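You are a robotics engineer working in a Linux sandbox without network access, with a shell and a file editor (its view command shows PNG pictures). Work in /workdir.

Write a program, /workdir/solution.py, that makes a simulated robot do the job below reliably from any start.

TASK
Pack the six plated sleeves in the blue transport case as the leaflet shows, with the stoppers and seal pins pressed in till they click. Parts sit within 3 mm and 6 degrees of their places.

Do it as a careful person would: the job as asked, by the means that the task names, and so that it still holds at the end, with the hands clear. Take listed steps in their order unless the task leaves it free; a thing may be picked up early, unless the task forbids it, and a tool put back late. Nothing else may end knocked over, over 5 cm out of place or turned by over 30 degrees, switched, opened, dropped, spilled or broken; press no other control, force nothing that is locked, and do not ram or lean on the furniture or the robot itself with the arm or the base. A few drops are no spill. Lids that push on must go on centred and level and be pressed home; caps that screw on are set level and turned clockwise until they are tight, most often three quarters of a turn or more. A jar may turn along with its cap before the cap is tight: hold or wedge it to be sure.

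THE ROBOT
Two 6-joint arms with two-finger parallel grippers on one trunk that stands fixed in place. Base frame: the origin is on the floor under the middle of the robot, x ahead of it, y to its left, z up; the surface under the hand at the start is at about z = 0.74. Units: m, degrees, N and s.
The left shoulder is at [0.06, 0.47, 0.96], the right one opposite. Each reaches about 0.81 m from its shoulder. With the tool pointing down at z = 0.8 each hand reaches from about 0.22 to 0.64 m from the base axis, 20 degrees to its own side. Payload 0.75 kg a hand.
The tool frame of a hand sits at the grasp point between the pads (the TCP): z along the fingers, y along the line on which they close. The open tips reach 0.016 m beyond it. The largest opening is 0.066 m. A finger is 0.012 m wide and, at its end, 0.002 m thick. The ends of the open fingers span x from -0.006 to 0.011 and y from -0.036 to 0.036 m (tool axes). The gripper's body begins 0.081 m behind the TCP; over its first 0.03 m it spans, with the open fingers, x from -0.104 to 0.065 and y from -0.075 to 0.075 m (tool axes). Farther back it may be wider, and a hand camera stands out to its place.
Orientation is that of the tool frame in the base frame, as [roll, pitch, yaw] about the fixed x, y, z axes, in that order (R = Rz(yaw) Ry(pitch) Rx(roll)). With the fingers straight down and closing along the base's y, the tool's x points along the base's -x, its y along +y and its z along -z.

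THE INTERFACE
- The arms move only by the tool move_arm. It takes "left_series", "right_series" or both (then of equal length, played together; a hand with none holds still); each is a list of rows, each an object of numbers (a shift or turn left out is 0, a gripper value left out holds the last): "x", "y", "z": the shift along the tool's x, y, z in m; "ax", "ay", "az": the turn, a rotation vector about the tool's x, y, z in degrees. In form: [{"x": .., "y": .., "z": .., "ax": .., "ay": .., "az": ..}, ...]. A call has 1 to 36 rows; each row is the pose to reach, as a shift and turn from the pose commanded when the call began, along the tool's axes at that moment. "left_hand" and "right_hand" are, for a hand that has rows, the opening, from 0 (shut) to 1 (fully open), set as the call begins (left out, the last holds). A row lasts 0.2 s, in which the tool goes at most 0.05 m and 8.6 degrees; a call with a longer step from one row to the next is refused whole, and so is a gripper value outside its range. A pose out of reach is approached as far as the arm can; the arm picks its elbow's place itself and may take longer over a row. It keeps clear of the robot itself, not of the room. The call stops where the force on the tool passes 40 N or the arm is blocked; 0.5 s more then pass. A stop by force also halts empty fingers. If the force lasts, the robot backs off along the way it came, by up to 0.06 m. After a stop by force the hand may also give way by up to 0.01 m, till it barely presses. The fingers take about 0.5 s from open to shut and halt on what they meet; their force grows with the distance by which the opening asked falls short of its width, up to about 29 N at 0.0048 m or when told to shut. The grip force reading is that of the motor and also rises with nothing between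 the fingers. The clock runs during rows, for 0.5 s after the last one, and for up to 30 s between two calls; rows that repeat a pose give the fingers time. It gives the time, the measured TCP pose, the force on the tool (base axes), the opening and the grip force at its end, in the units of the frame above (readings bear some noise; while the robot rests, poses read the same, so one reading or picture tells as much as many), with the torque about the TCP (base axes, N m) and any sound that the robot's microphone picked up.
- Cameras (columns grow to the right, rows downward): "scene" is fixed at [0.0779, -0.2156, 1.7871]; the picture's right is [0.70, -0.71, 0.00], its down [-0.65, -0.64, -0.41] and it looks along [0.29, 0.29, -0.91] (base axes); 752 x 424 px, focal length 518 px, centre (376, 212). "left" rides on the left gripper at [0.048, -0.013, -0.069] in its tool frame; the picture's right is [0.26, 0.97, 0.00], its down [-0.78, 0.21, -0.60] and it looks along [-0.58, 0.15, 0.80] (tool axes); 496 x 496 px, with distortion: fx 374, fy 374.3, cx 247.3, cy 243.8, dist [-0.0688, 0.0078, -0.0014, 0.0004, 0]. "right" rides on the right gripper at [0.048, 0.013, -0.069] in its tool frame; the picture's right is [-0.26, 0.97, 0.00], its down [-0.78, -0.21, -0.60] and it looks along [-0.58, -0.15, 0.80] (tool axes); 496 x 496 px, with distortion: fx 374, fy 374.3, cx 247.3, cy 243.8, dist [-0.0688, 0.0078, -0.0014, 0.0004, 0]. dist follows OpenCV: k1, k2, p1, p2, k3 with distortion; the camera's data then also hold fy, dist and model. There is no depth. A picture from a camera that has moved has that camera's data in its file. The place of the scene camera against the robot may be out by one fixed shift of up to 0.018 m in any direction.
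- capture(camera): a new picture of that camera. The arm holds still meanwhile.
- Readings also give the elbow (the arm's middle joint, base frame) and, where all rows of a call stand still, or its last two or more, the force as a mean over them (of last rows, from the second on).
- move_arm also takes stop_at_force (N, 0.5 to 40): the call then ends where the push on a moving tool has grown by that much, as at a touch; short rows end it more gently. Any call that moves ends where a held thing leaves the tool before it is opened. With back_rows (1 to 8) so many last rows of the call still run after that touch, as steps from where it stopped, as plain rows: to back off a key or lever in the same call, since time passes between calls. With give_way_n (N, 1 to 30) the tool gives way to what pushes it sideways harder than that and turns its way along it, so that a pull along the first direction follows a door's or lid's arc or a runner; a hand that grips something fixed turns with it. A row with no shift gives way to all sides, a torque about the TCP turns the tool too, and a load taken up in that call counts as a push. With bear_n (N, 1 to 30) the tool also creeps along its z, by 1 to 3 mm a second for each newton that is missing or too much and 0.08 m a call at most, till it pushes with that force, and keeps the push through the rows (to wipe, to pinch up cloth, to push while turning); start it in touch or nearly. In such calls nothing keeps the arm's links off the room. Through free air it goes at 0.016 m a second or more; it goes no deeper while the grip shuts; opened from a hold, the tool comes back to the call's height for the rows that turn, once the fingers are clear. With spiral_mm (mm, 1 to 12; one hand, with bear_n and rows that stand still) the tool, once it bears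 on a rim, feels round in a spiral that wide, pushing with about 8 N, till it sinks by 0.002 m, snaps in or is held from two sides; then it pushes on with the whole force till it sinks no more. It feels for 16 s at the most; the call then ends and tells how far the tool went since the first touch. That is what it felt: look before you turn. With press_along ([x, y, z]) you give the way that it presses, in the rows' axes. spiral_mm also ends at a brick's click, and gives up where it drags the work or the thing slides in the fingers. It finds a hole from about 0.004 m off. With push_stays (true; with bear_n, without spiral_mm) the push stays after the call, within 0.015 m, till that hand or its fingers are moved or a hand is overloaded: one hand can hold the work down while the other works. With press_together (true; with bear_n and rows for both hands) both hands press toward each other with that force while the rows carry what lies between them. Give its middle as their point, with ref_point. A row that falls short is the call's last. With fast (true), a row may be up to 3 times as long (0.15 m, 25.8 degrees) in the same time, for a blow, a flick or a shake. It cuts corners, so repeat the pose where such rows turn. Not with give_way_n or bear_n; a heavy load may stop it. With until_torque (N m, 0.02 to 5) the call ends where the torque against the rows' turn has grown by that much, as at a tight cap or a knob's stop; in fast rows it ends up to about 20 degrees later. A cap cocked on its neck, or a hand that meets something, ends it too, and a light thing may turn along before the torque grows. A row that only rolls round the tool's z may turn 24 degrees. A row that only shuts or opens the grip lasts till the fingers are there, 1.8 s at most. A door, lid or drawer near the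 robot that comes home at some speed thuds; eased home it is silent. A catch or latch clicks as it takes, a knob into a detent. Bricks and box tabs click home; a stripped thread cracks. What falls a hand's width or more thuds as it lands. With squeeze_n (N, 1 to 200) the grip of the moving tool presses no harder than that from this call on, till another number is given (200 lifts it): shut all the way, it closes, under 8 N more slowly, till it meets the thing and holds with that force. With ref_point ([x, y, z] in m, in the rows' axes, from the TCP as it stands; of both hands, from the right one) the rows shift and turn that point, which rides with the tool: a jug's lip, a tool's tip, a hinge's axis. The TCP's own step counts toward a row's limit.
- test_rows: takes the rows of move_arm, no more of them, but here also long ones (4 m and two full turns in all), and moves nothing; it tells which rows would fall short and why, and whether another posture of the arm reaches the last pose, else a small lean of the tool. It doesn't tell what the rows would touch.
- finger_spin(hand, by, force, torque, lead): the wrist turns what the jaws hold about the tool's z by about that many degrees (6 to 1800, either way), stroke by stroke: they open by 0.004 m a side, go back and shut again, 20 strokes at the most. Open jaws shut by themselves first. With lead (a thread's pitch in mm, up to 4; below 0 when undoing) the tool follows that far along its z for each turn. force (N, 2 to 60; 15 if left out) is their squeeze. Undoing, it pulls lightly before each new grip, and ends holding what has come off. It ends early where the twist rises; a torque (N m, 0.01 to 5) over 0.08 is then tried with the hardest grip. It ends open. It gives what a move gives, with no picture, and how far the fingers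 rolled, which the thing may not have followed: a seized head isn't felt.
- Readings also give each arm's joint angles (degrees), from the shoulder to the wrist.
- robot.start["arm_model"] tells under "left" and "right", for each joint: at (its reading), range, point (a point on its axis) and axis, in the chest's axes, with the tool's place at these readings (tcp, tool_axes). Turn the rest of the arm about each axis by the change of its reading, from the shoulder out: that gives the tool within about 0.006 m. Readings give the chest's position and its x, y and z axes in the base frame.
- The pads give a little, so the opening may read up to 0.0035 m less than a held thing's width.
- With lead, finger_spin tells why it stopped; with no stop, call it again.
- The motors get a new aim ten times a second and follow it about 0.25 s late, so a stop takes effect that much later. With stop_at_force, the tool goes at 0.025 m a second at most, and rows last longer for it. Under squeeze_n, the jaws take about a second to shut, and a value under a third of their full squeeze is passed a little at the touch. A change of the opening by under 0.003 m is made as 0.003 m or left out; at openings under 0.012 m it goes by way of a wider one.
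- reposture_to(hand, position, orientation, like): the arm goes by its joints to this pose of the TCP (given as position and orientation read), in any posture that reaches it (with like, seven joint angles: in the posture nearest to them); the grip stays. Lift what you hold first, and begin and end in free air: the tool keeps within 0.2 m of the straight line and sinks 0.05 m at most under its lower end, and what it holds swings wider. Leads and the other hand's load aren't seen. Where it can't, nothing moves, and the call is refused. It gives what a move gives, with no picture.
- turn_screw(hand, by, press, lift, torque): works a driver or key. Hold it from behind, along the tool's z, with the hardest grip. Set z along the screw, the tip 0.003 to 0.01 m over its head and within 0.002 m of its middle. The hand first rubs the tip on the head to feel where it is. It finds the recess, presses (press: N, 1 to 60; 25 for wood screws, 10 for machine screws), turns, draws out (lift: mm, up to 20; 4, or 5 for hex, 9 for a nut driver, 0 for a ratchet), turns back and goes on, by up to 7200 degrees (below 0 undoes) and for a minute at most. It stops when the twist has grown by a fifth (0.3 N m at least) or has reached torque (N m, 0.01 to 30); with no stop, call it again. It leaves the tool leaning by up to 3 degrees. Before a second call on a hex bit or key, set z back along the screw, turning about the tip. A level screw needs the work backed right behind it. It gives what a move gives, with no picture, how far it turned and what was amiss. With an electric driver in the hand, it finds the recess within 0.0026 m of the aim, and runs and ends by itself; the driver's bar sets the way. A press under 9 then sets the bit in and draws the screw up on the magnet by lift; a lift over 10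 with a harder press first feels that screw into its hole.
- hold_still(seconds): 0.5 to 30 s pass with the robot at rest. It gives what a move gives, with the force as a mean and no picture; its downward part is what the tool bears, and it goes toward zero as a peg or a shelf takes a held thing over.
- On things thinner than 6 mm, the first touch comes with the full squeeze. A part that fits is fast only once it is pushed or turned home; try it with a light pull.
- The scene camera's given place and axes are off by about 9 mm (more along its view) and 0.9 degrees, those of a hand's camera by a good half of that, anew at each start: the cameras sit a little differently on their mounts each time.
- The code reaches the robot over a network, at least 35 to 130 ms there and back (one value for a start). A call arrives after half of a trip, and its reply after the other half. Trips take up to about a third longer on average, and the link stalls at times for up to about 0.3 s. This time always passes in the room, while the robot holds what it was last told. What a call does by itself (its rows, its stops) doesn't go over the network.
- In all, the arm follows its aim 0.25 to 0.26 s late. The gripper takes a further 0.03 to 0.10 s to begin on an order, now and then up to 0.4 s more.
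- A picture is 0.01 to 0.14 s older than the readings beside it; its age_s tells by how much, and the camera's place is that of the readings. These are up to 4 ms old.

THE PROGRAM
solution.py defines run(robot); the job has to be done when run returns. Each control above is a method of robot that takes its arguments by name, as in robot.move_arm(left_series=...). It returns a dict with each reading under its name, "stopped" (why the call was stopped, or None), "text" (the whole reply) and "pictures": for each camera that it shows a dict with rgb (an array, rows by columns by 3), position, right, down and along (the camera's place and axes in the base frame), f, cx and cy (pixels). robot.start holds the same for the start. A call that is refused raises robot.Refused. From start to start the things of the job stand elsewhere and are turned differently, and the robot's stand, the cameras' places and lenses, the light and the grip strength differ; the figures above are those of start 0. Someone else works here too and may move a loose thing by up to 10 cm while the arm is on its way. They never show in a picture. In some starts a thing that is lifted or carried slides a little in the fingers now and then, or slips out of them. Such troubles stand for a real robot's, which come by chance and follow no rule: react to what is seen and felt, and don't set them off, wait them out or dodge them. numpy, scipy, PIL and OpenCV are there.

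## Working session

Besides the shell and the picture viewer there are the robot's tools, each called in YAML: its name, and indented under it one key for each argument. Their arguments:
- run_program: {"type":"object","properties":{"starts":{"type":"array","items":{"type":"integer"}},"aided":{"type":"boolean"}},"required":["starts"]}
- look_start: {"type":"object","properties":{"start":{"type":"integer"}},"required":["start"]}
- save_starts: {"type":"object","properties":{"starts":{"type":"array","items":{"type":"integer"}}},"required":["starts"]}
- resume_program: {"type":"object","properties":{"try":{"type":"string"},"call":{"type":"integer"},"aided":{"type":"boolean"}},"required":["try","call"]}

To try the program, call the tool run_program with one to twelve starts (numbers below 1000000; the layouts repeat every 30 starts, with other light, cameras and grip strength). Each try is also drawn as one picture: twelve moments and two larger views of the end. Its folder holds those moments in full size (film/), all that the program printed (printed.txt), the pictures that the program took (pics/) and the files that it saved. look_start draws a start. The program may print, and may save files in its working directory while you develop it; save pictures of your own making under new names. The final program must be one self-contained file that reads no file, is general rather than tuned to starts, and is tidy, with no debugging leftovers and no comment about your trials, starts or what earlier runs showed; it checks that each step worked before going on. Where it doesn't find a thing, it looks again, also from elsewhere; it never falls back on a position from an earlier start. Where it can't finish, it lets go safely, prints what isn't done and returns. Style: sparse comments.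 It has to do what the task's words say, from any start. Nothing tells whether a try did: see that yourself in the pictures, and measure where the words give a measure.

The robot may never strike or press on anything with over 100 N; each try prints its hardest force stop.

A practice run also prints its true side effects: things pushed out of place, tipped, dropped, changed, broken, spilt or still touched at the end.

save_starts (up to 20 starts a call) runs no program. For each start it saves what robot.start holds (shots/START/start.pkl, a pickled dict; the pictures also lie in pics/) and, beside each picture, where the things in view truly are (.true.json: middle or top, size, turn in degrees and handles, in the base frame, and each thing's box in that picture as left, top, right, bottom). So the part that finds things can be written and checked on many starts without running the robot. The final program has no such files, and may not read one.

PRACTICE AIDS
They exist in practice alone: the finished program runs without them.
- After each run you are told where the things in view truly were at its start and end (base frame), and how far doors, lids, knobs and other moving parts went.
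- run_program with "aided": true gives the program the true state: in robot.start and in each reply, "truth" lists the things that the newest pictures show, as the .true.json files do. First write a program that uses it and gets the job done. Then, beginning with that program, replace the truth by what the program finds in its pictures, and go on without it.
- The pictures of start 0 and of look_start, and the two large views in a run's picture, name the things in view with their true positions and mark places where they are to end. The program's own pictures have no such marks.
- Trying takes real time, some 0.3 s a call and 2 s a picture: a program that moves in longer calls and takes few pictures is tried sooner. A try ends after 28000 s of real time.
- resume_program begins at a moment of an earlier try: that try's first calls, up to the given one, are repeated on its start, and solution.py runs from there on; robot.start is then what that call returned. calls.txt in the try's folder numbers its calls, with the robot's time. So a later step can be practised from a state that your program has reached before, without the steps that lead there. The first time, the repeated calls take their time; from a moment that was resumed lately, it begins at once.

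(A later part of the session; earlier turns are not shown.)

```bash
cd /workdir && cat src/g_plan.py src/h_work.py
```

```text
# ---------------------------------------------------------------- grasps and moves

TIP = np.array([3.7, 0, 16]) * MM
FLOOR, PLUGGED = 0.004, 0.048
CARRY = 3.5
SKEWS = 0, -7, 7, -14, 14, -21, 21, -28, 28, -35, 35


class Grips:
    """Ways to hold a shape: tool poses in its frame, their costs, and the turns that leave it the same."""

    def __init__(self, ways, spins, width, opening, rise):
        x, y, z, azimuth, tilt, self.cost = np.array(ways, float).T
        self.poses = shift(x * MM, y * MM, z * MM) @ aim(azimuth, tilt) @ shift(*-TIP)
        self.spins = turn('z', np.array(spins, float))
        self.width, self.loose, self.opening, self.rise = np.array([width, width + 10, opening, rise]) * MM


def sine(degrees):
    return abs(np.sin(np.radians(degrees)))


def steepness(tilt):
    return (tilt / 40) ** 2 + 0.3 * (tilt < 0)


def across(z, beyond, tilts):
    """Grasps from the side or from below, for a round part that has fallen over."""
    return [(beyond * np.sin(np.radians(t)), 0, z, 0, t, 1) for tilt in tilts for t in (tilt, -tilt)]


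TILTS, ROUND = np.r_[-55:50:5, 47.5:61:2.5], range(0, 360, 10)
GRIPS = {
    CASE: Grips([(x, -45, 29, 0, t, steepness(t) / 2 + abs(x) / 30) for x in (-45, 0, 45) for t in TILTS if t * x > -1500 and t * x < 2100] +
                [(-67.5, y, 29, 90, t, steepness(t) / 2 + 1.5) for y in (-22, 22) for t in TILTS if -800 < t * y < 1100] +
                [(x, -45, 29, 180, t, steepness(t) / 2 + abs(x) / 30) for x in (-45, 0, 45) for t in TILTS if t * x < 1500 and t * x > -2100] +
                [(-67.5, y, 29, -90, t, steepness(t) / 2 + 1.5) for y in (-22, 22) for t in TILTS if -1100 < t * y < 800],
                (0, 180), 3, 20, 30),
    LONG: Grips([(x, 0, 24, 0, t, steepness(t) + c) for x, c in ((0, 0), (-11, 0), (-34, 0.5), (-44, 1.2), (11, 0.3)) for t in TILTS],
                (0, 180), 3, 18, 50),
    SHORT: Grips([(x, 0, 24, 0, t, steepness(t) + c) for x, c in ((-14, 0), (-20, 0.1), (14, 0.6), (20, 0.7)) for t in TILTS],
                 (0, 180), 3, 18, 50),
    SLEEVE: Grips([(0, 0, 50, 0, t, steepness(t)) for t in TILTS] + across(29, 6, (70, 90, 110)) + across(10, 3, (135,)), ROUND, 34, 50, 70),
    STOPPER: Grips([(0, 0, 15 + 4 * sine(t), 0, t, steepness(t)) for t in TILTS] + across(21.5, 2, (70, 80, 90)), ROUND, 13.4, 30, 30),
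    HOOD: Grips([(x, 0, 69 + 4 * sine(t), 0, t, steepness(t) + abs(x) / 15) for x in (0, -18) for t in TILTS], (0, 180), 16, 36, 65),
    PIN: Grips([(1.5 * np.sin(np.radians(t)), 0, 24, 0, t, abs(abs(t) - 40) / 30 + 2.5 * (-60 < t < 0)) for t in range(-140, 141, 5)],
               ROUND, 17.3, 32, 30),
}


class Move:
    """One arm takes a part with a grasp and puts it at a pose: a goal, or a spot on the way."""

    def __init__(self, arm, part, choice, skew, target, goal, cost):
        self.arm, self.part, self.choice, self.skew = arm, part, choice, skew
        self.target, self.goal, self.cost = target, goal, cost
        self.grasp = GRIPS[part.shape].spins[choice[1]] @ GRIPS[part.shape].poses[choice[0]]
        self.opening = opening(part.shape, skew)

    def reach(self, where):
        """The pose of the tool for taking the part from a pose."""
        return skewed(where @ self.grasp, self.skew)


def skewed(T, degrees):
    return about(apply(T, TIP), degrees) @ T if degrees else T


def opening(shape, skew):
    return min(GRIPS[shape].opening + abs(skew) * 0.0008, OPENING)


def strain(arm, T, width, rise, terrain):
    """How awkward each tool pose is; infinite if it is out of reach or in collision."""
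    cost = np.full(T.shape[:-2], np.inf)
    ok = T[..., 2, 2] < -0.45
    q = arm.joints(T[ok])
    reached = (arm.slack(q) > 2) & (arm.slack(arm.joints(shift(z=rise) @ T[ok])) > 0)
    ok[ok], q = reached, q[reached]
    cost[ok] = (np.array([np.inf, 1.5, 0.5, 0.15, 0])[terrain.hand_room(T[ok], width)]
                + (np.maximum(78 - q[:, 2], 0) / 24) ** 2 + (np.maximum(q[:, 1] - 52, 0) / 12) ** 2
                + (np.maximum(32 - q[:, 4], 0) / 14) ** 2 + (q[:, 3] / 70) ** 2 + (q[:, 5] / 150) ** 2)
    return cost


def holds(arm, shape, states, terrain, width, skew=0):
    """For each pose of a shape and each grasp: the least cost, and the spin that gives it."""
    grips = GRIPS[shape]
    T = np.asarray(states)[:, None, None] @ grips.spins @ grips.poses[:, None]
    level = abs(T[..., 2, 1]) < 0.12
    cost = np.full(level.shape, np.inf)
    cost[level] = strain(arm, skewed(T[level], skew), width, grips.rise, terrain)
    return cost.min(2), cost.argmin(2)


def pickups(arm, part, terrain):
    """For each grasp: the least cost of taking a part, the spin and the skew.

    Fingers that first close askew turn the part into line, which helps where no square grasp is in reach.
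    """
    shape, tables = part.shape, []
    skews = np.array(SKEWS if shape in (HOOD, PIN) else [0])
    for skew in skews:
        cost, spin = holds(arm, shape, [part.pose], terrain, opening(shape, skew), skew)
        if skew:
            swept = shift(z=0.003) @ about(part.centre, [skew / 2, skew]) @ part.pose
            cost += 3 + abs(skew) / 8 + 4 * (terrain.room(swept, skin(shape)).min() < 2)
        tables.append((cost[0], spin[0]))
    cost, spin = np.swapaxes(tables, 0, 1)
    best = cost.argmin(0), np.arange(cost.shape[1])
    return cost[best], spin[best].astype(int), skews[best[0]]


def free_spots(shape, rests, terrain, number, keep_off=None):
    """Resting poses with room around them, spread over the middle of the table."""
    x, y, k = grid(np.arange(0.29, 0.6, 0.02), np.arange(-0.4, 0.41, 0.02), range(len(rests)))
    order = np.argsort(np.hypot(x - 0.38, y / 2) + np.random.default_rng(0).uniform(0, 0.15, len(x)))[:4000]
    T = on_table(x[order], y[order]) @ np.array(rests)[k[order]]
    T = T[terrain.bears(T, skin(shape, 0.03))]
    for ground in (terrain, keep_off) if keep_off else (terrain,):
        T = T[ground.room(shift(z=0.002) @ T, skin(shape)) == len(MARGINS)]
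    return list(T[:number])


def plan(arms, part, goals, terrain, relays=True):
    """The first move of the cheapest way to bring a part to one of the goals."""
    shape, grips = part.shape, GRIPS[part.shape]
    arms = [arm for arm in arms if arm.load in (None, part)]
    picks = [pickups(arm, part, terrain) for arm in arms]
    chance, best = np.random.default_rng(part.failures), None
    states, ends = [part.pose, *goals], slice(1, len(goals) + 1)
    for rests in [[], *filter(None, (shape.rests, part.fallen and shape.falls) if relays else ())]:
        states += free_spots(shape, rests, terrain, 60) if rests else []
        tables = [holds(arm, shape, states, terrain, grips.opening) for arm in arms]
        for arm, (cost, spin), pick in zip(arms, tables, picks):
            cost[0], spin[0] = pick[:2]
            cost[ends], spin[ends] = holds(arm, shape, goals, terrain, grips.loose)
            cost += chance.uniform(0, 0.4 * min(part.failures, 4), cost.shape)
            if any(other.load for other in arms):
                cost[0] = np.inf
            if arm.load:
                cost[0, arm.choice[0]], spin[0] = 0, arm.choice[1]
        queue, done = [(0, 0, ())], set()
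        while queue:
            total, i, first = heapq.heappop(queue)
            if 0 < i <= len(goals):
                a, g, j = first
                taken, put = tables[a][1][[0, j], g]
                target = states[j] @ grips.spins[put] @ inv(grips.spins[taken])
                best = Move(arms[a], part, (g, taken), picks[a][2][g], target, j - 1 if j <= len(goals) else None, total)
                break
            if i in done:
                continue
            done.add(i)
            for a, (cost, _) in enumerate(tables):
                legs = cost[i] + cost + grips.cost + CARRY
                for j in np.flatnonzero(np.isfinite(legs.min(1))):
                    heapq.heappush(queue, (total + legs[j].min(), j, first or (a, legs[j].argmin(), j)))
        if best and best.cost < 2 * CARRY + 1:
            break
    return best


def seats(shape):
    """Where the parts of a shape belong, in the frame of the case."""
    cells = [shift(x, y, FLOOR) for x in (-0.045, 0, 0.045) for y in (-0.0225, 0.0225)]
    return {LONG: [shift(z=FLOOR)], SHORT: [shift(x, 0, FLOOR) @ turn('z', 90) for x in (-0.0225, 0.0225)],
            SLEEVE: cells, STOPPER: [cell @ shift(z=PLUGGED) for cell in cells], HOOD: [shift(z=0.02)],
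            PIN: [shift(x, 0, 0.0087) for x in (-0.097, 0.097)]}[shape]


# ---------------------------------------------------------------- handling parts

IN_HAND = spread((1.5, 0.4, 1.5), (1.5, 4, 1.5))
UNCLICKED = {STOPPER: 0.002, PIN: 0.011}
ENTRY = {SLEEVE: 0.036, STOPPER: 0.0105, HOOD: 0.058, PIN: 0.015}


def slid(part, where):
    """The pose of a part with the place and heading of a measured pose."""
    moved = where @ inv(part.pose)
    return shift(*apply(moved, part.centre)[:2]) @ turn('z', yaw_of(moved)) @ shift(*-part.centre[:2]) @ part.pose


class Handler(Scene):
    """Takes parts up and puts them down, by sight."""

    def looks(self, part):
        """The shape by which a part shows best, and the parts that may hide it."""
        if part is self.case and self.packed(HOOD):
            return CLOSED, self.others(part, *self.packed(HOOD))
        if part.shape is SLEEVE and part.holder:
            return BORE, self.others(part)
        return part.shape, self.others(part)

    def measure(self, part, view, where):
        shape, others = self.looks(part)
        spun = 0.01 if part.shape in SMALL and abs(where[2, 2]) > 0.9 else 3
        lean = 1.2 if shape in DIVIDERS else 0.4
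        fit = Fit(shape, where, [view], others, shift(*apply(where, shape.centre)),
                  spread((4, 4, 1.5), (lean, lean, spun)), (24, 12, 6, 3, 3), spread(0, 0))
        dbg('   measure', view.n, shape.name, fit.hits, fit.sought, pr(twist(fit.change)), 'sd', np.sqrt(np.diag(fit.doubt))[:3] * 1e3)
        return fit

    def locate(self, part, view):
        """The pose of a part as this view has it, so that the arm's errors there cancel."""
        if view is None:
            return part.pose
        where = self.locate(part.holder, view) @ part.place if part.holder else part.pose
        fit = self.measure(part, view, where)
        if fit.absent:
            raise Lost(part)
        if fit.hits < 14 or fit.share < 0.5:
            return where
        part.pose = slid(part, fit.pose)
        return fit.pose

    def check_grasp(self, arm, view):
        part, frame = arm.load, arm.tool() @ shift(*TIP)
        same, near, far = (Fit(part.shape, part.pose, [view], self.others(part), frame, IN_HAND * scale, reaches, spread(0, 0))
                           for scale, reaches in ((0.05, (4, 3)), (1, (16, 8, 4, 3)), (9, (40, 24, 12, 6, 3))))
        best = same
        for fit, least in ((near, 2), (far, 7)):
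            if fit.hits - 0.3 * fit.sought > best.hits - 0.22 * best.sought + least:
                best = fit
        dbg('   in hand', view.n, part.shape.name, [(f.hits, f.sought) for f in (same, near, far)], pr(twist(best.change)), 'w', arm.width)
        if best.hits > 20:
            arm.grasp, part.pose = inv(arm.tool()) @ best.pose, best.pose

    def look_at(self, arm, part, near, width=None):
        """Goes to where a part shows well, with the hand turned much as at a given pose."""
        tilt, azimuth = grid((0, -12, -24, 12), (0, -20, 20))
        turns = turn('z', azimuth) @ near @ turn('y', -tilt)
        T, shares, d = self.vantages(arm, part, turns, 0.13 + part.shape.radius * np.array([0.6, 1.2]), width or arm.width)
        if not len(T):
            return None
        away = np.degrees(norm(untwist(inv(T) @ near)[:, 3:], axis=1))
        self.travel(arm, T[np.argmax(shares - d - away / 150)], width)
        return self.see(arm)

    def reach_for(self, move):
        """Brings the open fingers round a part; gives the part's pose as this arm sees it."""
        arm, part = move.arm, move.part
        self.locate(part, self.look_at(arm, part, move.reach(part.pose), move.opening))
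        above = apply(part.pose, part.shape.corners)[:, 2].max() - apply(part.pose @ move.grasp, TIP)[2] + 0.016
        self.travel(arm, shift(z=above) @ move.reach(part.pose), move.opening)
        seen = self.locate(part, self.see(arm))
        T = move.reach(seen)
        arm.settle(shift(z=above - 0.007) @ T, TIP, (1.2, 1.2, 2.5), 1.2, 4)
        arm.line(shift(z=0.001) @ T, 0.006)
        if arm.height(T, TIP) > 0.007:
            raise Lost(part)
        arm.settle(T, TIP, (0.8, 0.8, 1), 1, 5)
        return seen

    @staticmethod
    def close_on(move, seen):
        arm, part, T = move.arm, move.part, seen @ move.grasp
        arm.grip(0)
        dbg('   gripped', arm.width, pr(inv(T @ shift(*TIP)) @ arm.tool() @ shift(*TIP)), 'q', arm.q)
        if abs(arm.width - GRIPS[part.shape].width) > 0.004 or arm.width < SHUT:
            arm.grip(move.opening)
            raise Lost(part)
        # The pads centre the part between them and square it up; the rest of the offset stays.
        offset = untwist(shift(*-TIP) @ inv(arm.tool()) @ T @ shift(*TIP)) * [1, 0, 1, 0, 1, 0]
        arm.grasp = shift(*TIP) @ twist(offset) @ shift(*-TIP) @ inv(move.grasp)
        arm.load, arm.choice = part, move.choice
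        part.holder, part.place = None, arm.tool() @ arm.grasp

    @staticmethod
    def square_up(move, seen):
        """Shuts the fingers askew on a part and lets go again; one that wedges instead of turning is lifted as it is."""
        arm, part = move.arm, move.part
        arm.grip(0)
        dbg('   squared', arm.width, 'skew', move.skew, 'q', arm.q)
        if arm.width > GRIPS[part.shape].width + 0.002:
            arm.load, arm.choice, arm.grasp = part, move.choice, inv(arm.tool()) @ seen
            raise Stuck(f'the {part.shape.name} sits askew in the hand')
        part.pose = about(apply(part.pose @ move.grasp, TIP), move.skew) @ part.pose
        arm.grip(GRIPS[part.shape].opening)
        arm.line(shift(z=0.035) @ arm.tool(), 0.006, learn=False)

    def take(self, move):
        arm, seen = move.arm, self.reach_for(move)
        if move.skew:
            return self.square_up(move, seen)
        self.close_on(move, seen)
        arm.line(shift(z=0.03) @ arm.tool(), 0.006)
        self.check_grasp(arm, self.see(arm))

    def drag(self, move, place, foot=0):
        """Shifts a part a little, barely lifted, to a place; what it stands on lies foot below it."""
        arm, part, holder = move.arm, move.part, move.part.holder
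        seen = self.reach_for(move)
        target = seen @ inv(part.place) @ place
        self.close_on(move, seen)
        self.bring(arm, shift(z=0.004) @ seen)
        self.bring(arm, shift(z=0.003) @ target, learn=False)
        arm.settle(shift(z=0.002) @ target @ inv(arm.grasp), apply(arm.grasp, [0, 0, -foot]), (0.4, 0.4, 1), 0.6)
        self.release(arm, holder)

    def line_up(self, move, offset, guide=None):
        """Holds the load at an offset from its target; gives the target as this arm sees it on the guiding part."""
        arm, target = move.arm, move.target
        seat, planned = guide and inv(guide.pose) @ target, target @ move.grasp
        self.travel(arm, target @ offset @ inv(arm.grasp))
        for _ in range(3):
            view = self.see(arm)
            self.check_grasp(arm, view)
            if guide:
                target = self.locate(guide, view) @ seat
                move.target = guide.pose @ seat
            if move.part.shape in SMALL:
                target = target @ turn('z', yaw_of(inv(target) @ planned @ arm.grasp))
            off = untwist(inv(target @ offset) @ arm.load.pose)
            dbg('   off', pr(twist(off)))
            if norm(off[:2]) < 0.003 and norm(off[3:]) < 0.04:
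                break
            self.hold_at(arm, target @ offset, tries=3)
        return target

    @staticmethod
    def hold_at(arm, where, **options):
        arm.settle(where @ inv(arm.grasp), arm.grasp[:3, 3], **options)

    @staticmethod
    def bring(arm, where, **options):
        arm.line(where @ inv(arm.grasp), 0.005, **options)
        dbg('    bring', pr(inv(where) @ arm.tool() @ arm.grasp), 'Fz', arm.force[2])

    @staticmethod
    def lower(arm, where, **options):
        return arm.lower(where @ inv(arm.grasp), arm.grasp[:3, 3], **options)

    @staticmethod
    def release(arm, holder=None):
        part, arm.load = arm.load, None
        part.holder = holder
        part.pose = arm.tool() @ arm.grasp
        arm.grip(GRIPS[part.shape].loose)
        arm.line(shift(z=0.035) @ arm.tool(), 0.006, learn=False)

    def set_down(self, move):
        arm = move.arm
        target = self.line_up(move, inv(move.target) @ shift(z=0.016) @ move.target)
        self.bring(arm, shift(z=0.005) @ target)
        self.hold_at(arm, shift(z=0.004) @ target, mm=(1.5, 1.5, 2), degrees=1.2, tries=4)
        left = self.lower(arm, target)
        if left > 0.005 + 0.1 * move.part.shape.radius:
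            raise Trouble(f'something lies under the {move.part.shape.name}')
        if left > 0.003:
            self.bring(arm, target, learn=False)
        self.release(arm)
        move.part.pose = target

    def slot_in(self, move):
        """A divider goes in with one corner first, which then feels for the wall."""
        arm, half = move.arm, move.part.shape.corners[:, 0].max()
        side = -np.sign((move.target @ inv(arm.grasp) @ arm.mount - move.target)[:3, 3] @ move.target[:3, 0])

        def leaning(inward, z, rise=0.007):
            return shift(side * (half - inward), 0, z) @ turn('y', side * np.degrees(rise / 2 / half)) @ shift(-side * half)

        target = self.line_up(move, leaning(0.0025, 0.048), self.case)
        self.hold_at(arm, target @ leaning(0.0025, 0.04), degrees=0.6)
        self.bring(arm, target @ leaning(0.0025, 0.0335), wiggle=False)
        self.bring(arm, target @ leaning(-0.0015, 0.033), learn=False, wiggle=False)
        self.bring(arm, target @ leaning(-0.002, 0.031, 0), learn=False, wiggle=False)
        left = self.lower(arm, target @ leaning(-0.0015, -0.001, 0))
        # Once between its guides, a divider that binds is pushed on; pulled back, it would lift the case.
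        if 0.004 < left < 0.03:
            left = self.lower(arm, target @ shift(z=-0.001), force=16)
        if left > 0.004:
            raise Trouble(f'the {move.part.shape.name} does not slide in')

    def stand_in(self, move):
        arm = move.arm
        target = self.line_up(move, shift(z=ENTRY[SLEEVE] + 0.013), self.case)
        self.hold_at(arm, shift(z=ENTRY[SLEEVE] + 0.005) @ target, mm=(0.8, 0.8, 2))
        if self.lower(arm, shift(z=ENTRY[SLEEVE] - 0.006) @ target) > 0.003:
            raise Trouble('the sleeve does not enter its cell')
        self.bring(arm, shift(z=0.005) @ target)
        if arm.height(target @ inv(arm.grasp), arm.grasp[:3, 3]) > 0.011:
            raise Trouble('something lies in the cell')
        self.hold_at(arm, shift(z=0.002) @ target)

    def press_in(self, move):
        """After each miss it looks again and aims a little aside, since the parts are too light to feel along."""
        arm, part = move.arm, move.part
        inside, pitch = (0.005, 0.0005) if part.shape is STOPPER else (0.013, 0.0011)
        guide = self.case if part.shape is PIN else min(self.packed(SLEEVE), key=lambda s: norm((s.pose - move.target)[:2, 3]))
        arm.snaps = 0
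        for k in 5 * (part.failures % 3) + np.arange(5):
            target = self.line_up(move, shift(z=ENTRY[part.shape] + 0.013), guide)
            # A push drifts away from the shoulder.
            inward = apply(turn('z', self.facing(arm, target[:3, 3])), [-0.0005, 0, 0])
            target = shift(*inward + apply(turn('z', 137.5 * k), [pitch * np.sqrt(k), 0, 0])) @ target
            self.hold_at(arm, shift(z=ENTRY[part.shape] + 0.003) @ target)
            left = self.lower(arm, shift(z=0.002) @ target) + 0.002
            dbg('   HOP', part.shape.name, k, '%.1f' % (left * 1e3))
            if left < inside:
                arm.press(arm.grasp[:3, 3], left + 0.005)
            if arm.snaps:
                return
        raise Trouble(f'the {part.shape.name} does not click in')

    def cover(self, move):
        arm = move.arm
        target = self.line_up(move, shift(z=ENTRY[HOOD] + 0.013)) @ shift((0, 0, 2, -2, 3.5, -3.5)[move.part.failures % 6] * MM)
        self.hold_at(arm, shift(z=ENTRY[HOOD] + 0.004) @ target, mm=(1, 1, 2))
        if self.lower(arm, shift(z=0.027) @ target) < 0.004:
            self.hold_at(arm, shift(z=0.025) @ target, degrees=(0.6, 0.6, 0.35))
            if self.lower(arm, shift(z=-0.001) @ target) < 0.005:
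                return
        raise Trouble('the hood does not slide on')
```

```bash
cd /workdir && cat src/i_job.py src/dev.py src/e10.py
```

```text
# ---------------------------------------------------------------- arranging the table

AREA = Shape('area', None, [box(100, 100, (0, 30))])
ZONE = Shape('zone', None, [box(135, 75, (0, 50))])


class Arranger(Handler):
    """Finds lost parts, and moves things to where the arms can work on them."""

    home = None

    def open_seats(self, shape):
        places = [part.place for part in self.packed(shape)]
        wanted = [shift(z=PLUGGED) @ part.place for part in self.packed(SLEEVE)] if shape is STOPPER else seats(shape)
        return [seat for seat in wanted if all(norm((seat - place)[:2, 3]) > 0.015 for place in places)]

    def next_shape(self):
        return next((shape for shape in ORDER if len(self.packed(shape)) < WANTED[shape]), None)

    def nearest_arm(self, point):
        return min(self.arms, key=lambda arm: norm(arm.shoulder - point))

    def confirm(self, part, views):
        """Whether a view shows a part about where it is thought to be."""
        for view in views:
            fit = self.measure(part, view, part.pose)
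            if fit.hits > 15 and fit.share > 0.6:
                part.pose = slid(part, fit.pose)
                return True
        return False

    def find_case(self, views):
        shape, others = self.looks(self.case)
        around = [part for part in others if not part.holder]

        def verify(_, where):
            fit = self.settled_fit(shape, where, views, around)
            return fit if fit and fit.hits > 90 and fit.share > 0.5 else None

        fit, yaw = max(search(shape, views, around, verify), key=lambda fit: fit.merit, default=None), yaw_of(self.case.pose)
        if fit:
            self.case.pose = on_table(*fit.pose[:2, 3], yaw + wrap(yaw_of(fit.pose) - yaw, 180))
        return fit

    def find_fallen_in(self, shape, views):
        """A part that slipped over its seat may have gone in; one that has to click still counts as loose."""
        for seat in self.open_seats(shape) if shape is self.next_shape() else ():
            part = Part(shape, shift(z=UNCLICKED.get(shape, 0)) @ seat, self.case)
            if self.lacking(shape) and self.confirm(part, views):
                self.parts.append(Part(shape, part.pose) if shape in UNCLICKED else part)

    def seek(self, shape, point, part=None):
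        """Looks from several sides round a point, then all over the table; first of all where a doubted part was."""
        self.parts.append(UNSEEN)
        try:
            views = list(self.tour(self.nearest_arm(point), Part(AREA, on_table(*point[:2])), 3, (0.26, 0.3, 0.34)))
            if part and self.confirm(part, views):
                return
            stale = [part] if shape is not CASE else []
            if shape in (RACK, *DIVIDERS):
                stale += [other for other in self.all(RACK) + self.loose(LONG) + self.loose(SHORT) if other not in self.held()]
            self.parts = [other for other in self.parts if other not in stale]
            for swing in (None, 0, 30, -30):
                views = views if swing is None else self.overview(swing)
                if shape is CASE and self.find_case(views):
                    return
                if shape is not CASE:
                    self.find_fallen_in(shape, views)
                    self.take_stock(views)
                    if not any(map(self.lacking, [shape] + [other.shape for other in stale if other])):
                        return
            raise Missing(f'the {shape.name} is nowhere to be seen')
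        finally:
            self.parts.remove(UNSEEN)
            dbg('   sought', shape.name, point, '->', [(p.centre, lean_of(p.pose)) for p in self.loose(shape)])

    def stages(self, where, without=()):
        """Each step to come, with its goals and its terrain, were the case at a pose."""
        inside = [Part(CASE, where)]
        for k, shape in enumerate(ORDER):
            goals = [where @ seat for seat in seats(shape)]
            if len(self.packed(shape)) < len(goals):
                around = [part for part in self.others(self.case, *without) if not part.holder and part.shape not in ORDER[:k + 1]]
                yield shape, goals, Terrain([STAND] + around + inside)
            inside += [Part(shape, goal) for goal in goals]

    def efforts(self, shape, poses, terrain, width):
        return np.array([holds(arm, shape, poses, terrain, width)[0] for arm in self.arms])

    def workload(self, where, covered=(), limit=np.inf):
        """How awkward the rest of the job is with the case at a pose, and which parts it would cover or shut in."""
        total, blocked = 0, list(covered)
        for shape, goals, terrain in self.stages(where, covered):
            grips, waiting = GRIPS[shape], [part for part in self.loose(shape) if part not in covered]
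            costs = self.efforts(shape, goals, terrain, grips.loose) + grips.cost
            if waiting:
                picks = self.efforts(shape, [part.pose for part in waiting], terrain, grips.opening)
                if shape in DIVIDERS and np.isfinite(picks.max(1)).any():
                    costs += picks.max(1, keepdims=True)
                blocked += [part for part, cost in zip(waiting, picks.min((0, 2))) if shape in SMALL and cost > 5]
            total += costs.min((0, 2)).max() * (2 if shape in (STOPPER, PIN) else 1)
            if total > limit:
                return np.inf, []
        return total + 1.3 * CARRY * len(blocked), blocked

    def clearance(self, shape, poses, *without):
        """For each pose of a shape: whether fixed things leave it free, and the small parts that are in its way."""
        small = [part for kind in SMALL for part in self.loose(kind)]
        poses, points = shift(z=0.002) @ poses, skin(shape, 0.012)
        terrain, covered = self.terrain(*without, *small), [[] for _ in poses]
        free = (terrain.room(poses, points) > 2) & terrain.bears(poses, points)
        for part in small:
            for i in np.flatnonzero(free)[Terrain([part]).room(poses[free], points) < 3]:
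                covered[i].append(part)
        return free, covered

    def shut_in(self, parts, where):
        """Those of the parts that no grasp reaches past the empty case at a pose."""
        terrain = Terrain([STAND, Part(CASE, where)] + self.others(self.case, *self.movable()))
        return [part for part in parts if not any(np.isfinite(pickups(arm, part, terrain)[0]).any() for arm in self.arms)]

    def best_place(self):
        """Where the case is best packed, and the small parts that have to make way."""
        limit, blocked = self.workload(self.case.pose)
        best, trapped = (self.case.pose, blocked), self.shut_in(blocked, self.case.pose)
        dbg('  workload', limit, [p.shape.name for p in blocked], len(trapped))
        limit += 50 * len(trapped) - 1.5 * CARRY
        if limit < 6 or self.packed(LONG):
            return best
        x, y, yaw = grid(np.arange(0.4, 0.55, 0.015), np.arange(-0.18, 0.19, 0.02), range(30, 151, 15))
        places = on_table(x, y, yaw)
        free, covered = self.clearance(CASE, places, self.case)
        aside, clearing = (y / 0.12) ** 2, 1.3 * CARRY * np.array([len(parts) for parts in covered])
        rank = np.where(free, clearing + aside + ((x - 0.4) / 0.06) ** 2 + ((yaw - 90) / 50) ** 2, np.inf)
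        for k, i in enumerate(np.argsort(rank)[:min(400, free.sum())]):
            if clearing[i] + aside[i] + 5 < limit and (k < 30 or limit > 18 + k / 10):
                cost, blocked = self.workload(places[i], covered[i], min(limit, 99))
                cost += aside[i] + 50 * len(self.shut_in(trapped, places[i]))
                if cost < limit and plan(self.arms, self.case, [places[i]], self.terrain(self.case, *blocked)):
                    best, limit = (places[i], blocked), cost
        dbg('  better', best[0][:2, 3], yaw_of(best[0]), [p.shape.name for p in best[1]], limit)
        return best

    def handy_spots(self, part, where):
        """Free spots from which a part will be easy to pack, with the case at a pose."""
        shape, grips = part.shape, GRIPS[part.shape]
        spots = free_spots(shape, shape.rests, self.terrain(part), 100, Terrain([Part(ZONE, where), Part(ZONE, on_table(*part.centre[:2]))]))
        for goals, terrain in (stage[1:] for stage in self.stages(where) if stage[0] is shape and spots):
            costs = self.efforts(shape, spots, terrain, grips.opening)
            costs += np.minimum(self.efforts(shape, goals, terrain, grips.loose).min(1, keepdims=True) + grips.cost, 8)
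            spots = [spots[i] for i in np.argsort(costs.min((0, 2)))[:25]]
        return spots

    def carry(self, part, goals):
        """Brings a part to one of some spots on the table; tells whether there was a way."""
        for _ in range(10 if goals else 0):
            move = plan(self.arms, part, goals, self.terrain(part))
            if move is None:
                break
            dbg('   carry', part.shape.name, part.centre, move.arm.side, 'cost %.1f' % move.cost, 'skew', move.skew, 'to', move.target[:2, 3], move.goal)
            try:
                if not move.arm.load:
                    self.take(move)
                    continue
                self.set_down(move)
            except Trouble:
                part.failures += 1
                raise
            if move.goal is not None:
                return True
        return False

    def set_aside(self, part, where):
        for _ in range(3):
            spots = self.handy_spots(part, where)
            if self.carry(part, spots):
                return True
            if not spots or self.held() or not self.unblock(part, spots, where):
                break
        return False

    def movable(self):
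        return [part for shape in (*SMALL, HOOD) for part in self.loose(shape)]

    def unblock(self, part, goals, where):
        """Moves one of the neighbours that shut in a part or its goals."""
        around = sorted((other for other in self.movable() if other is not part),
                        key=lambda other: min(norm(other.centre - point) for point in (part.centre, goals[0][:3, 3])))[:8]
        if not plan(self.arms, part, goals, self.terrain(part, *around)):
            return False
        for other in around[::-1]:
            if plan(self.arms, part, goals, self.terrain(part, *(rest for rest in around if rest is not other))):
                around.remove(other)
        dbg('  unblock', part.shape.name, [p.shape.name for p in around])
        return any(self.carry(other, self.handy_spots(other, where)) for other in around)

    def make_room(self):
        where, blocked = self.best_place()
        waiting = [part for part in blocked if not self.set_aside(part, where)]
        if norm(where - self.case.pose) > 0.01 and self.clearance(CASE, where[None], self.case)[1] == [[]] and self.carry(self.case, [where]):
            arm = next(arm for arm in self.arms if not arm.parked)
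            self.locate(self.case, self.look_at(arm, self.case, arm.tool()))
            for part in waiting:
                self.set_aside(part, where)

    def fetch_rack(self, rack):
        """Where a divider stands out of reach, draws the rack nearer by another one, though no more than a little."""
        dividers = self.loose(LONG) + self.loose(SHORT)

        def effort(motions):
            terrain = self.terrain(rack, *dividers)
            return np.max([(self.efforts(part.shape, motions @ part.pose, terrain, GRIPS[part.shape].opening)
                            + GRIPS[part.shape].cost).min((0, 2)) for part in dividers], 0)

        now = effort(np.eye(4)[None])[0]
        dbg('  rack effort', now)
        if now < 5.5:
            return
        centre, heading = self.home = self.home or (rack.centre, yaw_of(rack.pose))
        pull, way, yaw = grid((0.018, 0.027, 0.036), range(120, 241, 15), range(-18, 19, 6))
        motions = (pose(p=centre - rack.centre + apply(turn('z', way), [1, 0, 0]) * pull[:, None])
                   @ about(rack.centre, wrap(heading - yaw_of(rack.pose), 180) + yaw))
        free, covered = self.clearance(RACK, motions @ rack.pose, rack, *dividers)
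        cost = effort(motions) + (pull / 0.036) ** 2 + (yaw / 18) ** 2 + CARRY * np.array([len(parts) for parts in covered])
        i = np.argmin(np.where(free, cost, np.inf))
        dbg('  better rack', pull[i], way[i], yaw[i], cost[i], len(covered[i]))
        if free[i] and cost[i] < now and all(self.set_aside(part, self.case.pose) for part in covered[i]):
            moves = [plan(self.arms, part, [motions[i] @ part.pose], self.terrain(rack, *dividers)) for part in dividers]
            if any(moves):
                move = min(filter(None, moves), key=lambda move: move.cost)
                self.drag(move, motions[i] @ move.part.pose)
                self.seek(RACK, apply(motions[i], rack.centre))


# ---------------------------------------------------------------- the job

class Packer(Arranger):
    def inspect(self, part, views):
        """Checks that a part sits in the case, and measures where."""
        part.place = shift(*part.place[:2, 3], seats(part.shape)[0][2, 3]) @ turn('z', yaw_of(part.place))
        cases = [self.locate(self.case, view) for view in views]
        fits = [self.measure(part, view, case @ part.place) for view, case in zip(views, cases)]
        seen = [inv(case) @ fit.pose for case, fit in zip(cases, fits) if fit.hits > 20 and fit.share > 0.5]
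        if seen:
            dbg('   SEAT', *[pr(s) for s in seen])
            part.place = shift(*np.mean(seen, 0)[:2, 3], part.place[2, 3]) @ turn('z', yaw_of(seen[0]))
        elif any(fit.absent for fit in fits):
            raise Lost(part)
        for sleeve in self.packed(SLEEVE) if part.shape is STOPPER else ():
            if norm((sleeve.place - part.place)[:2, 3]) < 0.015:
                sleeve.place = shift(z=-PLUGGED) @ part.place

    def astray(self, part):
        """The shift, in the frame of the case, that would bring a packed part to the middle of its seat."""
        return min(((seat - part.place)[:2, 3] for seat in seats(part.shape)), key=norm)

    def straighten(self):
        """The cells leave the sleeves too much play: those off the middle are shifted by their stoppers."""
        for allowed in (0.0014, 0.0017, 0.002, 0.0023, np.inf):
            views = list(self.tour(self.nearest_arm(self.case.centre), self.case, 2, (0.21, 0.25)))
            for part in self.packed(STOPPER):
                self.inspect(part, views)
            crooked = [part for part in self.packed(STOPPER) if norm(self.astray(part)) > allowed]
            dbg('  AUDIT', [round(norm(self.astray(part)) * 1e3, 1) for part in self.packed(STOPPER)])
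            truth(self, 'stopper')
            if not crooked:
                return
            for part in crooked:
                place = shift(*self.astray(part)) @ part.place
                move = plan(self.arms, part, [self.case.pose @ place], self.terrain(part), relays=False)
                if move:
                    self.drag(move, place, PLUGGED)
                    self.inspect(part, [self.see(move.arm)])

    def prepare(self, shape):
        for rack in self.all(RACK) if shape in DIVIDERS else ():
            self.fetch_rack(rack)
        if shape is HOOD:
            self.straighten()
        self.make_room()

    def advance(self, shape):
        """Takes up the next part of a shape, or puts the one in hand where it goes."""
        goals = [self.case.pose @ seat for seat in self.open_seats(shape)]
        held = self.held()
        parts = held or self.loose(shape)
        moves = [plan(self.arms, part, goals, self.terrain(part)) for part in parts]
        if not any(moves):
            if not held and any(self.unblock(part, goals, self.case.pose) for part in parts):
                return
            raise Stuck(f'there is no way to pack the {shape.name}')
        move = min(filter(None, moves), key=lambda move: move.cost)
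        dbg('  ', move.arm.side, move.part.centre, 'goal', move.goal, 'cost %.1f' % move.cost, 'skew', move.skew, 'grasp', pr(move.grasp @ shift(*TIP))[:3], 'tilt %.0f' % (180 - lean_of(move.grasp)))
        try:
            if not held:
                if shape is HOOD and move.goal is not None and not move.skew:
                    self.travel(move.arm, shift(z=ENTRY[HOOD]) @ move.target @ move.grasp, OPENING)
                    self.locate(self.case, self.see(move.arm))
                self.take(move)
            elif move.goal is None:
                self.set_down(move)
            else:
                {LONG: self.slot_in, SHORT: self.slot_in, SLEEVE: self.stand_in, STOPPER: self.press_in,
                 HOOD: self.cover, PIN: self.press_in}[shape](move)
                self.release(move.arm, self.case)
                self.inspect(move.part, [self.see(move.arm)])
                truth(self, shape.name)
        except Trouble:
            move.part.failures += 1
            raise

    def back_off(self):
        for arm in self.arms:
            if not arm.parked and apply(arm.tool(), TIP)[2] < TABLE + 0.15:
                if not arm.load:
                    arm.grip(max(arm.width, 0.013))
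                arm.follow(arm.climb(arm.tool(), 0.04 * ease(7)), learn=False)

    def recover(self, trouble):
        dbg('TROUBLE', self.robot.n, trouble)
        self.back_off()
        if isinstance(trouble, Lost):
            part = trouble.part
            if trouble.dropped and part is not self.case:
                self.parts.remove(part)
            self.seek(part.shape, part.centre, None if trouble.dropped else part)
        elif isinstance(trouble, Stuck):
            self.put_down()

    def pack(self):
        """Works through the leaflet; gives up only after many troubles with no progress between them."""
        pending, prepared, troubles, record = None, None, 0, 0
        for _ in range(250):
            shape, held = self.next_shape(), self.held()
            if not pending and not shape:
                return
            mark(self, shape and shape.name)
            try:
                if pending:
                    trouble, pending = pending, None
                    prepared = None if isinstance(trouble, Stuck) else prepared
                    self.recover(trouble)
                elif held and held[0].shape is not shape:
                    if not self.set_aside(held[0], self.case.pose):
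                        self.put_down()
                elif not self.loose(shape):
                    self.seek(shape, self.case.centre)
                elif prepared is not shape and not held:
                    self.prepare(shape)
                    prepared = shape
                else:
                    self.advance(shape)
            except (Trouble, self.robot.Refused) as trouble:
                done = sum(len(self.packed(kind)) for kind in ORDER)
                troubles = troubles * (done <= record) + (4 if isinstance(trouble, Missing) else 1)
                pending, record = trouble, max(done, record)
                if troubles > 11:
                    raise

    def put_down(self):
        """Sets whatever is held on a free spot, just as it hangs."""
        for arm in self.arms:
            if arm.load:
                shape, hanging, terrain = arm.load.shape, arm.tool() @ arm.grasp, self.terrain()
                x, y, yaw = grid(np.arange(0.28, 0.6, 0.02), np.arange(-0.5, 0.51, 0.02), (-30, 0, 30))
                spots = on_table(x, y, yaw) @ resting(shape, pose(hanging[:3, :3]))[0]
                cost = strain(arm, spots @ inv(arm.grasp), GRIPS[shape].loose, 0.03, terrain)
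                room = terrain.room(shift(z=0.002) @ spots, skin(shape)) * terrain.bears(spots, skin(shape))
                spot = spots[np.argmin(np.minimum(cost, 99) - 30 * room)]
                self.travel(arm, shift(z=0.015) @ spot @ inv(arm.grasp))
                self.lower(arm, spot)
                self.release(arm)

    def finish(self):
        """Leaves the hands empty and clear, and tells what is not done."""
        for step in (self.back_off, self.put_down, *(functools.partial(self.park, arm) for arm in self.arms)):
            try:
                step()
            except (Trouble, self.robot.Refused) as trouble:
                print(f'While clearing the hands: {trouble}.')
        left = [f'{WANTED[shape] - len(self.packed(shape))} x {shape.name}' for shape in ORDER if len(self.packed(shape)) < WANTED[shape]]
        left += ['centring a sleeve' for part in self.packed(STOPPER) if norm(self.astray(part)) > 0.003]
        print('Not done: ' + ', '.join(left) + '.' if left else 'The case is packed and sealed.')


def run(robot):
    packer = Packer(robot)
    try:
        packer.survey()
        packer.pack()
    except (Trouble, robot.Refused) as trouble:
        print(f'Giving up: {trouble}.')
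    packer.finish()

import builtins, pickle, time, traceback, io, base64
def dbg(*a):
    with open('out.txt','a') as f: builtins.print(*a,file=f)
np.set_printoptions(precision=2,suppress=True,linewidth=220)
SHAPES={s.name:s for s in(CASE,LONG,SHORT,SLEEVE,STOPPER,HOOD,PIN,RACK,BLOCK,LEAFLET)}
class Recorder:
    def __init__(s,r,n=0): s.r=r; s.start=r.start; s.Refused=r.Refused; s.log=[('start',{},r.start,'')]; s.tag=''; s.n=n; s.marks={}; s.shots=[]; s.t0=time.time()
    def __getattr__(s,n):
        def f(**k):
            x=getattr(s.r,n)(**k); s.n+=1; s.log.append((n,k,small(x),s.n)); s.now=x.get('time_s') or vars(s).get('now')
            if n=='move_arm':
                odd=[l for l in x['text'].split('\n') if 'reach' in l or not l.startswith(('left','right','chest','time_s','stop'))]
                if x['stopped'] or odd: dbg('   [call %d]'%s.n,x['stopped'],str(odd)[:300])
            return x
        return f
def small(x):
    x=dict(x); x['pictures']={c:dict(p,rgb=cv2.imencode('.jpg',p['rgb'],[1,97,cv2.IMWRITE_JPEG_SAMPLING_FACTOR,cv2.IMWRITE_JPEG_SAMPLING_FACTOR_444])[1]) for c,p in (x.get('pictures') or {}).items()}
    return x
def freeze(o):
    def conv(x):
        if isinstance(x,Shape): return ('S',x.name)
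        if isinstance(x,Recorder): return ('R',)
        if isinstance(x,(Part,Arm)):
            k=id(x)
            if k not in table: table[k]=None; table[k]=(type(x).__name__,{a:conv(None if a=='patches' else b) for a,b in vars(x).items()})
            return ('O',k)
        if isinstance(x,np.ndarray): return ('A',x.tolist())
        if isinstance(x,(list,tuple)): return ('L',[conv(y) for y in x])
        if isinstance(x,dict): return ('D',[(conv(a),conv(b)) for a,b in x.items()])
        return ('V',x.item() if isinstance(x,np.generic) else x)
    table={}; return conv(dict(vars(o))),table
def thaw(data,robot):
    top,table=data; made={}
    def conv(x):
        t=x[0]
        if t=='S': return SHAPES[x[1]]
        if t=='R': return robot
        if t=='O':
            if x[1] not in made:
                c,d=table[x[1]]; made[x[1]]=o=object.__new__(globals()[c]); o.__dict__.update({a:conv(b) for a,b in d.items()})
            return made[x[1]]
        if t=='A': return np.array(x[1])
        if t=='L': return [conv(y) for y in x[1]]
        if t=='D': return {conv(a):conv(b) for a,b in x[1]}
        return x[1]
    o=object.__new__(Packer); o.__dict__.update(conv(top))
    for p in o.parts: p.merit=0
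    return o
def mark(S,text=''):
    S.robot.marks[S.robot.n]=freeze(S); dbg('== call',S.robot.n,'t',vars(S.robot).get('now'),'real %.0f'%(time.time()-S.robot.t0),text)
_see=Scene.see
def see(S,arm,*a,**k):
    v=_see(S,arm,*a,**k); v.n=S.robot.n
    S.robot.shots.append((S.robot.n,arm.side,freeze(S)) if UNSEEN not in S.parts else (S.robot.n,arm.side,None)); return v
Scene.see=see
def truth(S,*names):
    T=S.robot.capture(camera='scene').get('truth') or []
    T=T['things'] if isinstance(T,dict) else T
    c=[t for t in T if 'case' in t['name']]
    for t in T:
        if c and any(n in t['name'] for n in names):
            d=apply(turn('z',-c[0]['yaw']),np.array(t['centre'])-c[0]['centre'])*1e3
            if abs(d[:2]).max()<130: dbg('   TRUE',t['name'],d,t['yaw']-c[0]['yaw'],t['foot_top_z'])
def print(*a): builtins.print(*a); dbg('PRINT',*a)
def run(robot):
    r=Recorder(robot,RESUME[0] if RESUME else 0)
    try:
        if RESUME: S=thaw(pickle.loads(base64.b64decode(RESUME[1])),r)
        else: S=Packer(r)
        main(S)
    except Exception:
        dbg(traceback.format_exc()); builtins.print(traceback.format_exc().splitlines()[-1])
    finally:
def describe(S):
    for a in S.arms:
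        c=a.calibration; d=untwist(a.mount)
        dbg(a.side,'off',c[:6],'mount',d[:3]*1e3,np.degrees(d[3:]),'n',sum(s[0] is a for s in S.sightings))
    dbg('  '.join('%s(%.0f %.0f %.0f y%.0f)'%(p.shape.name,*p.centre*1e3,yaw_of(p.pose)) for p in S.parts))
def pr(T): x=untwist(T); return np.r_[x[:3]*1e3,np.degrees(x[3:])].round(1)
def main(S):
    try:
        if not RESUME: S.survey(); describe(S)
        S.pack()
    except (Trouble,S.robot.Refused) as t: print('Giving up:',t)
    S.finish(); mark(S,'end')
```

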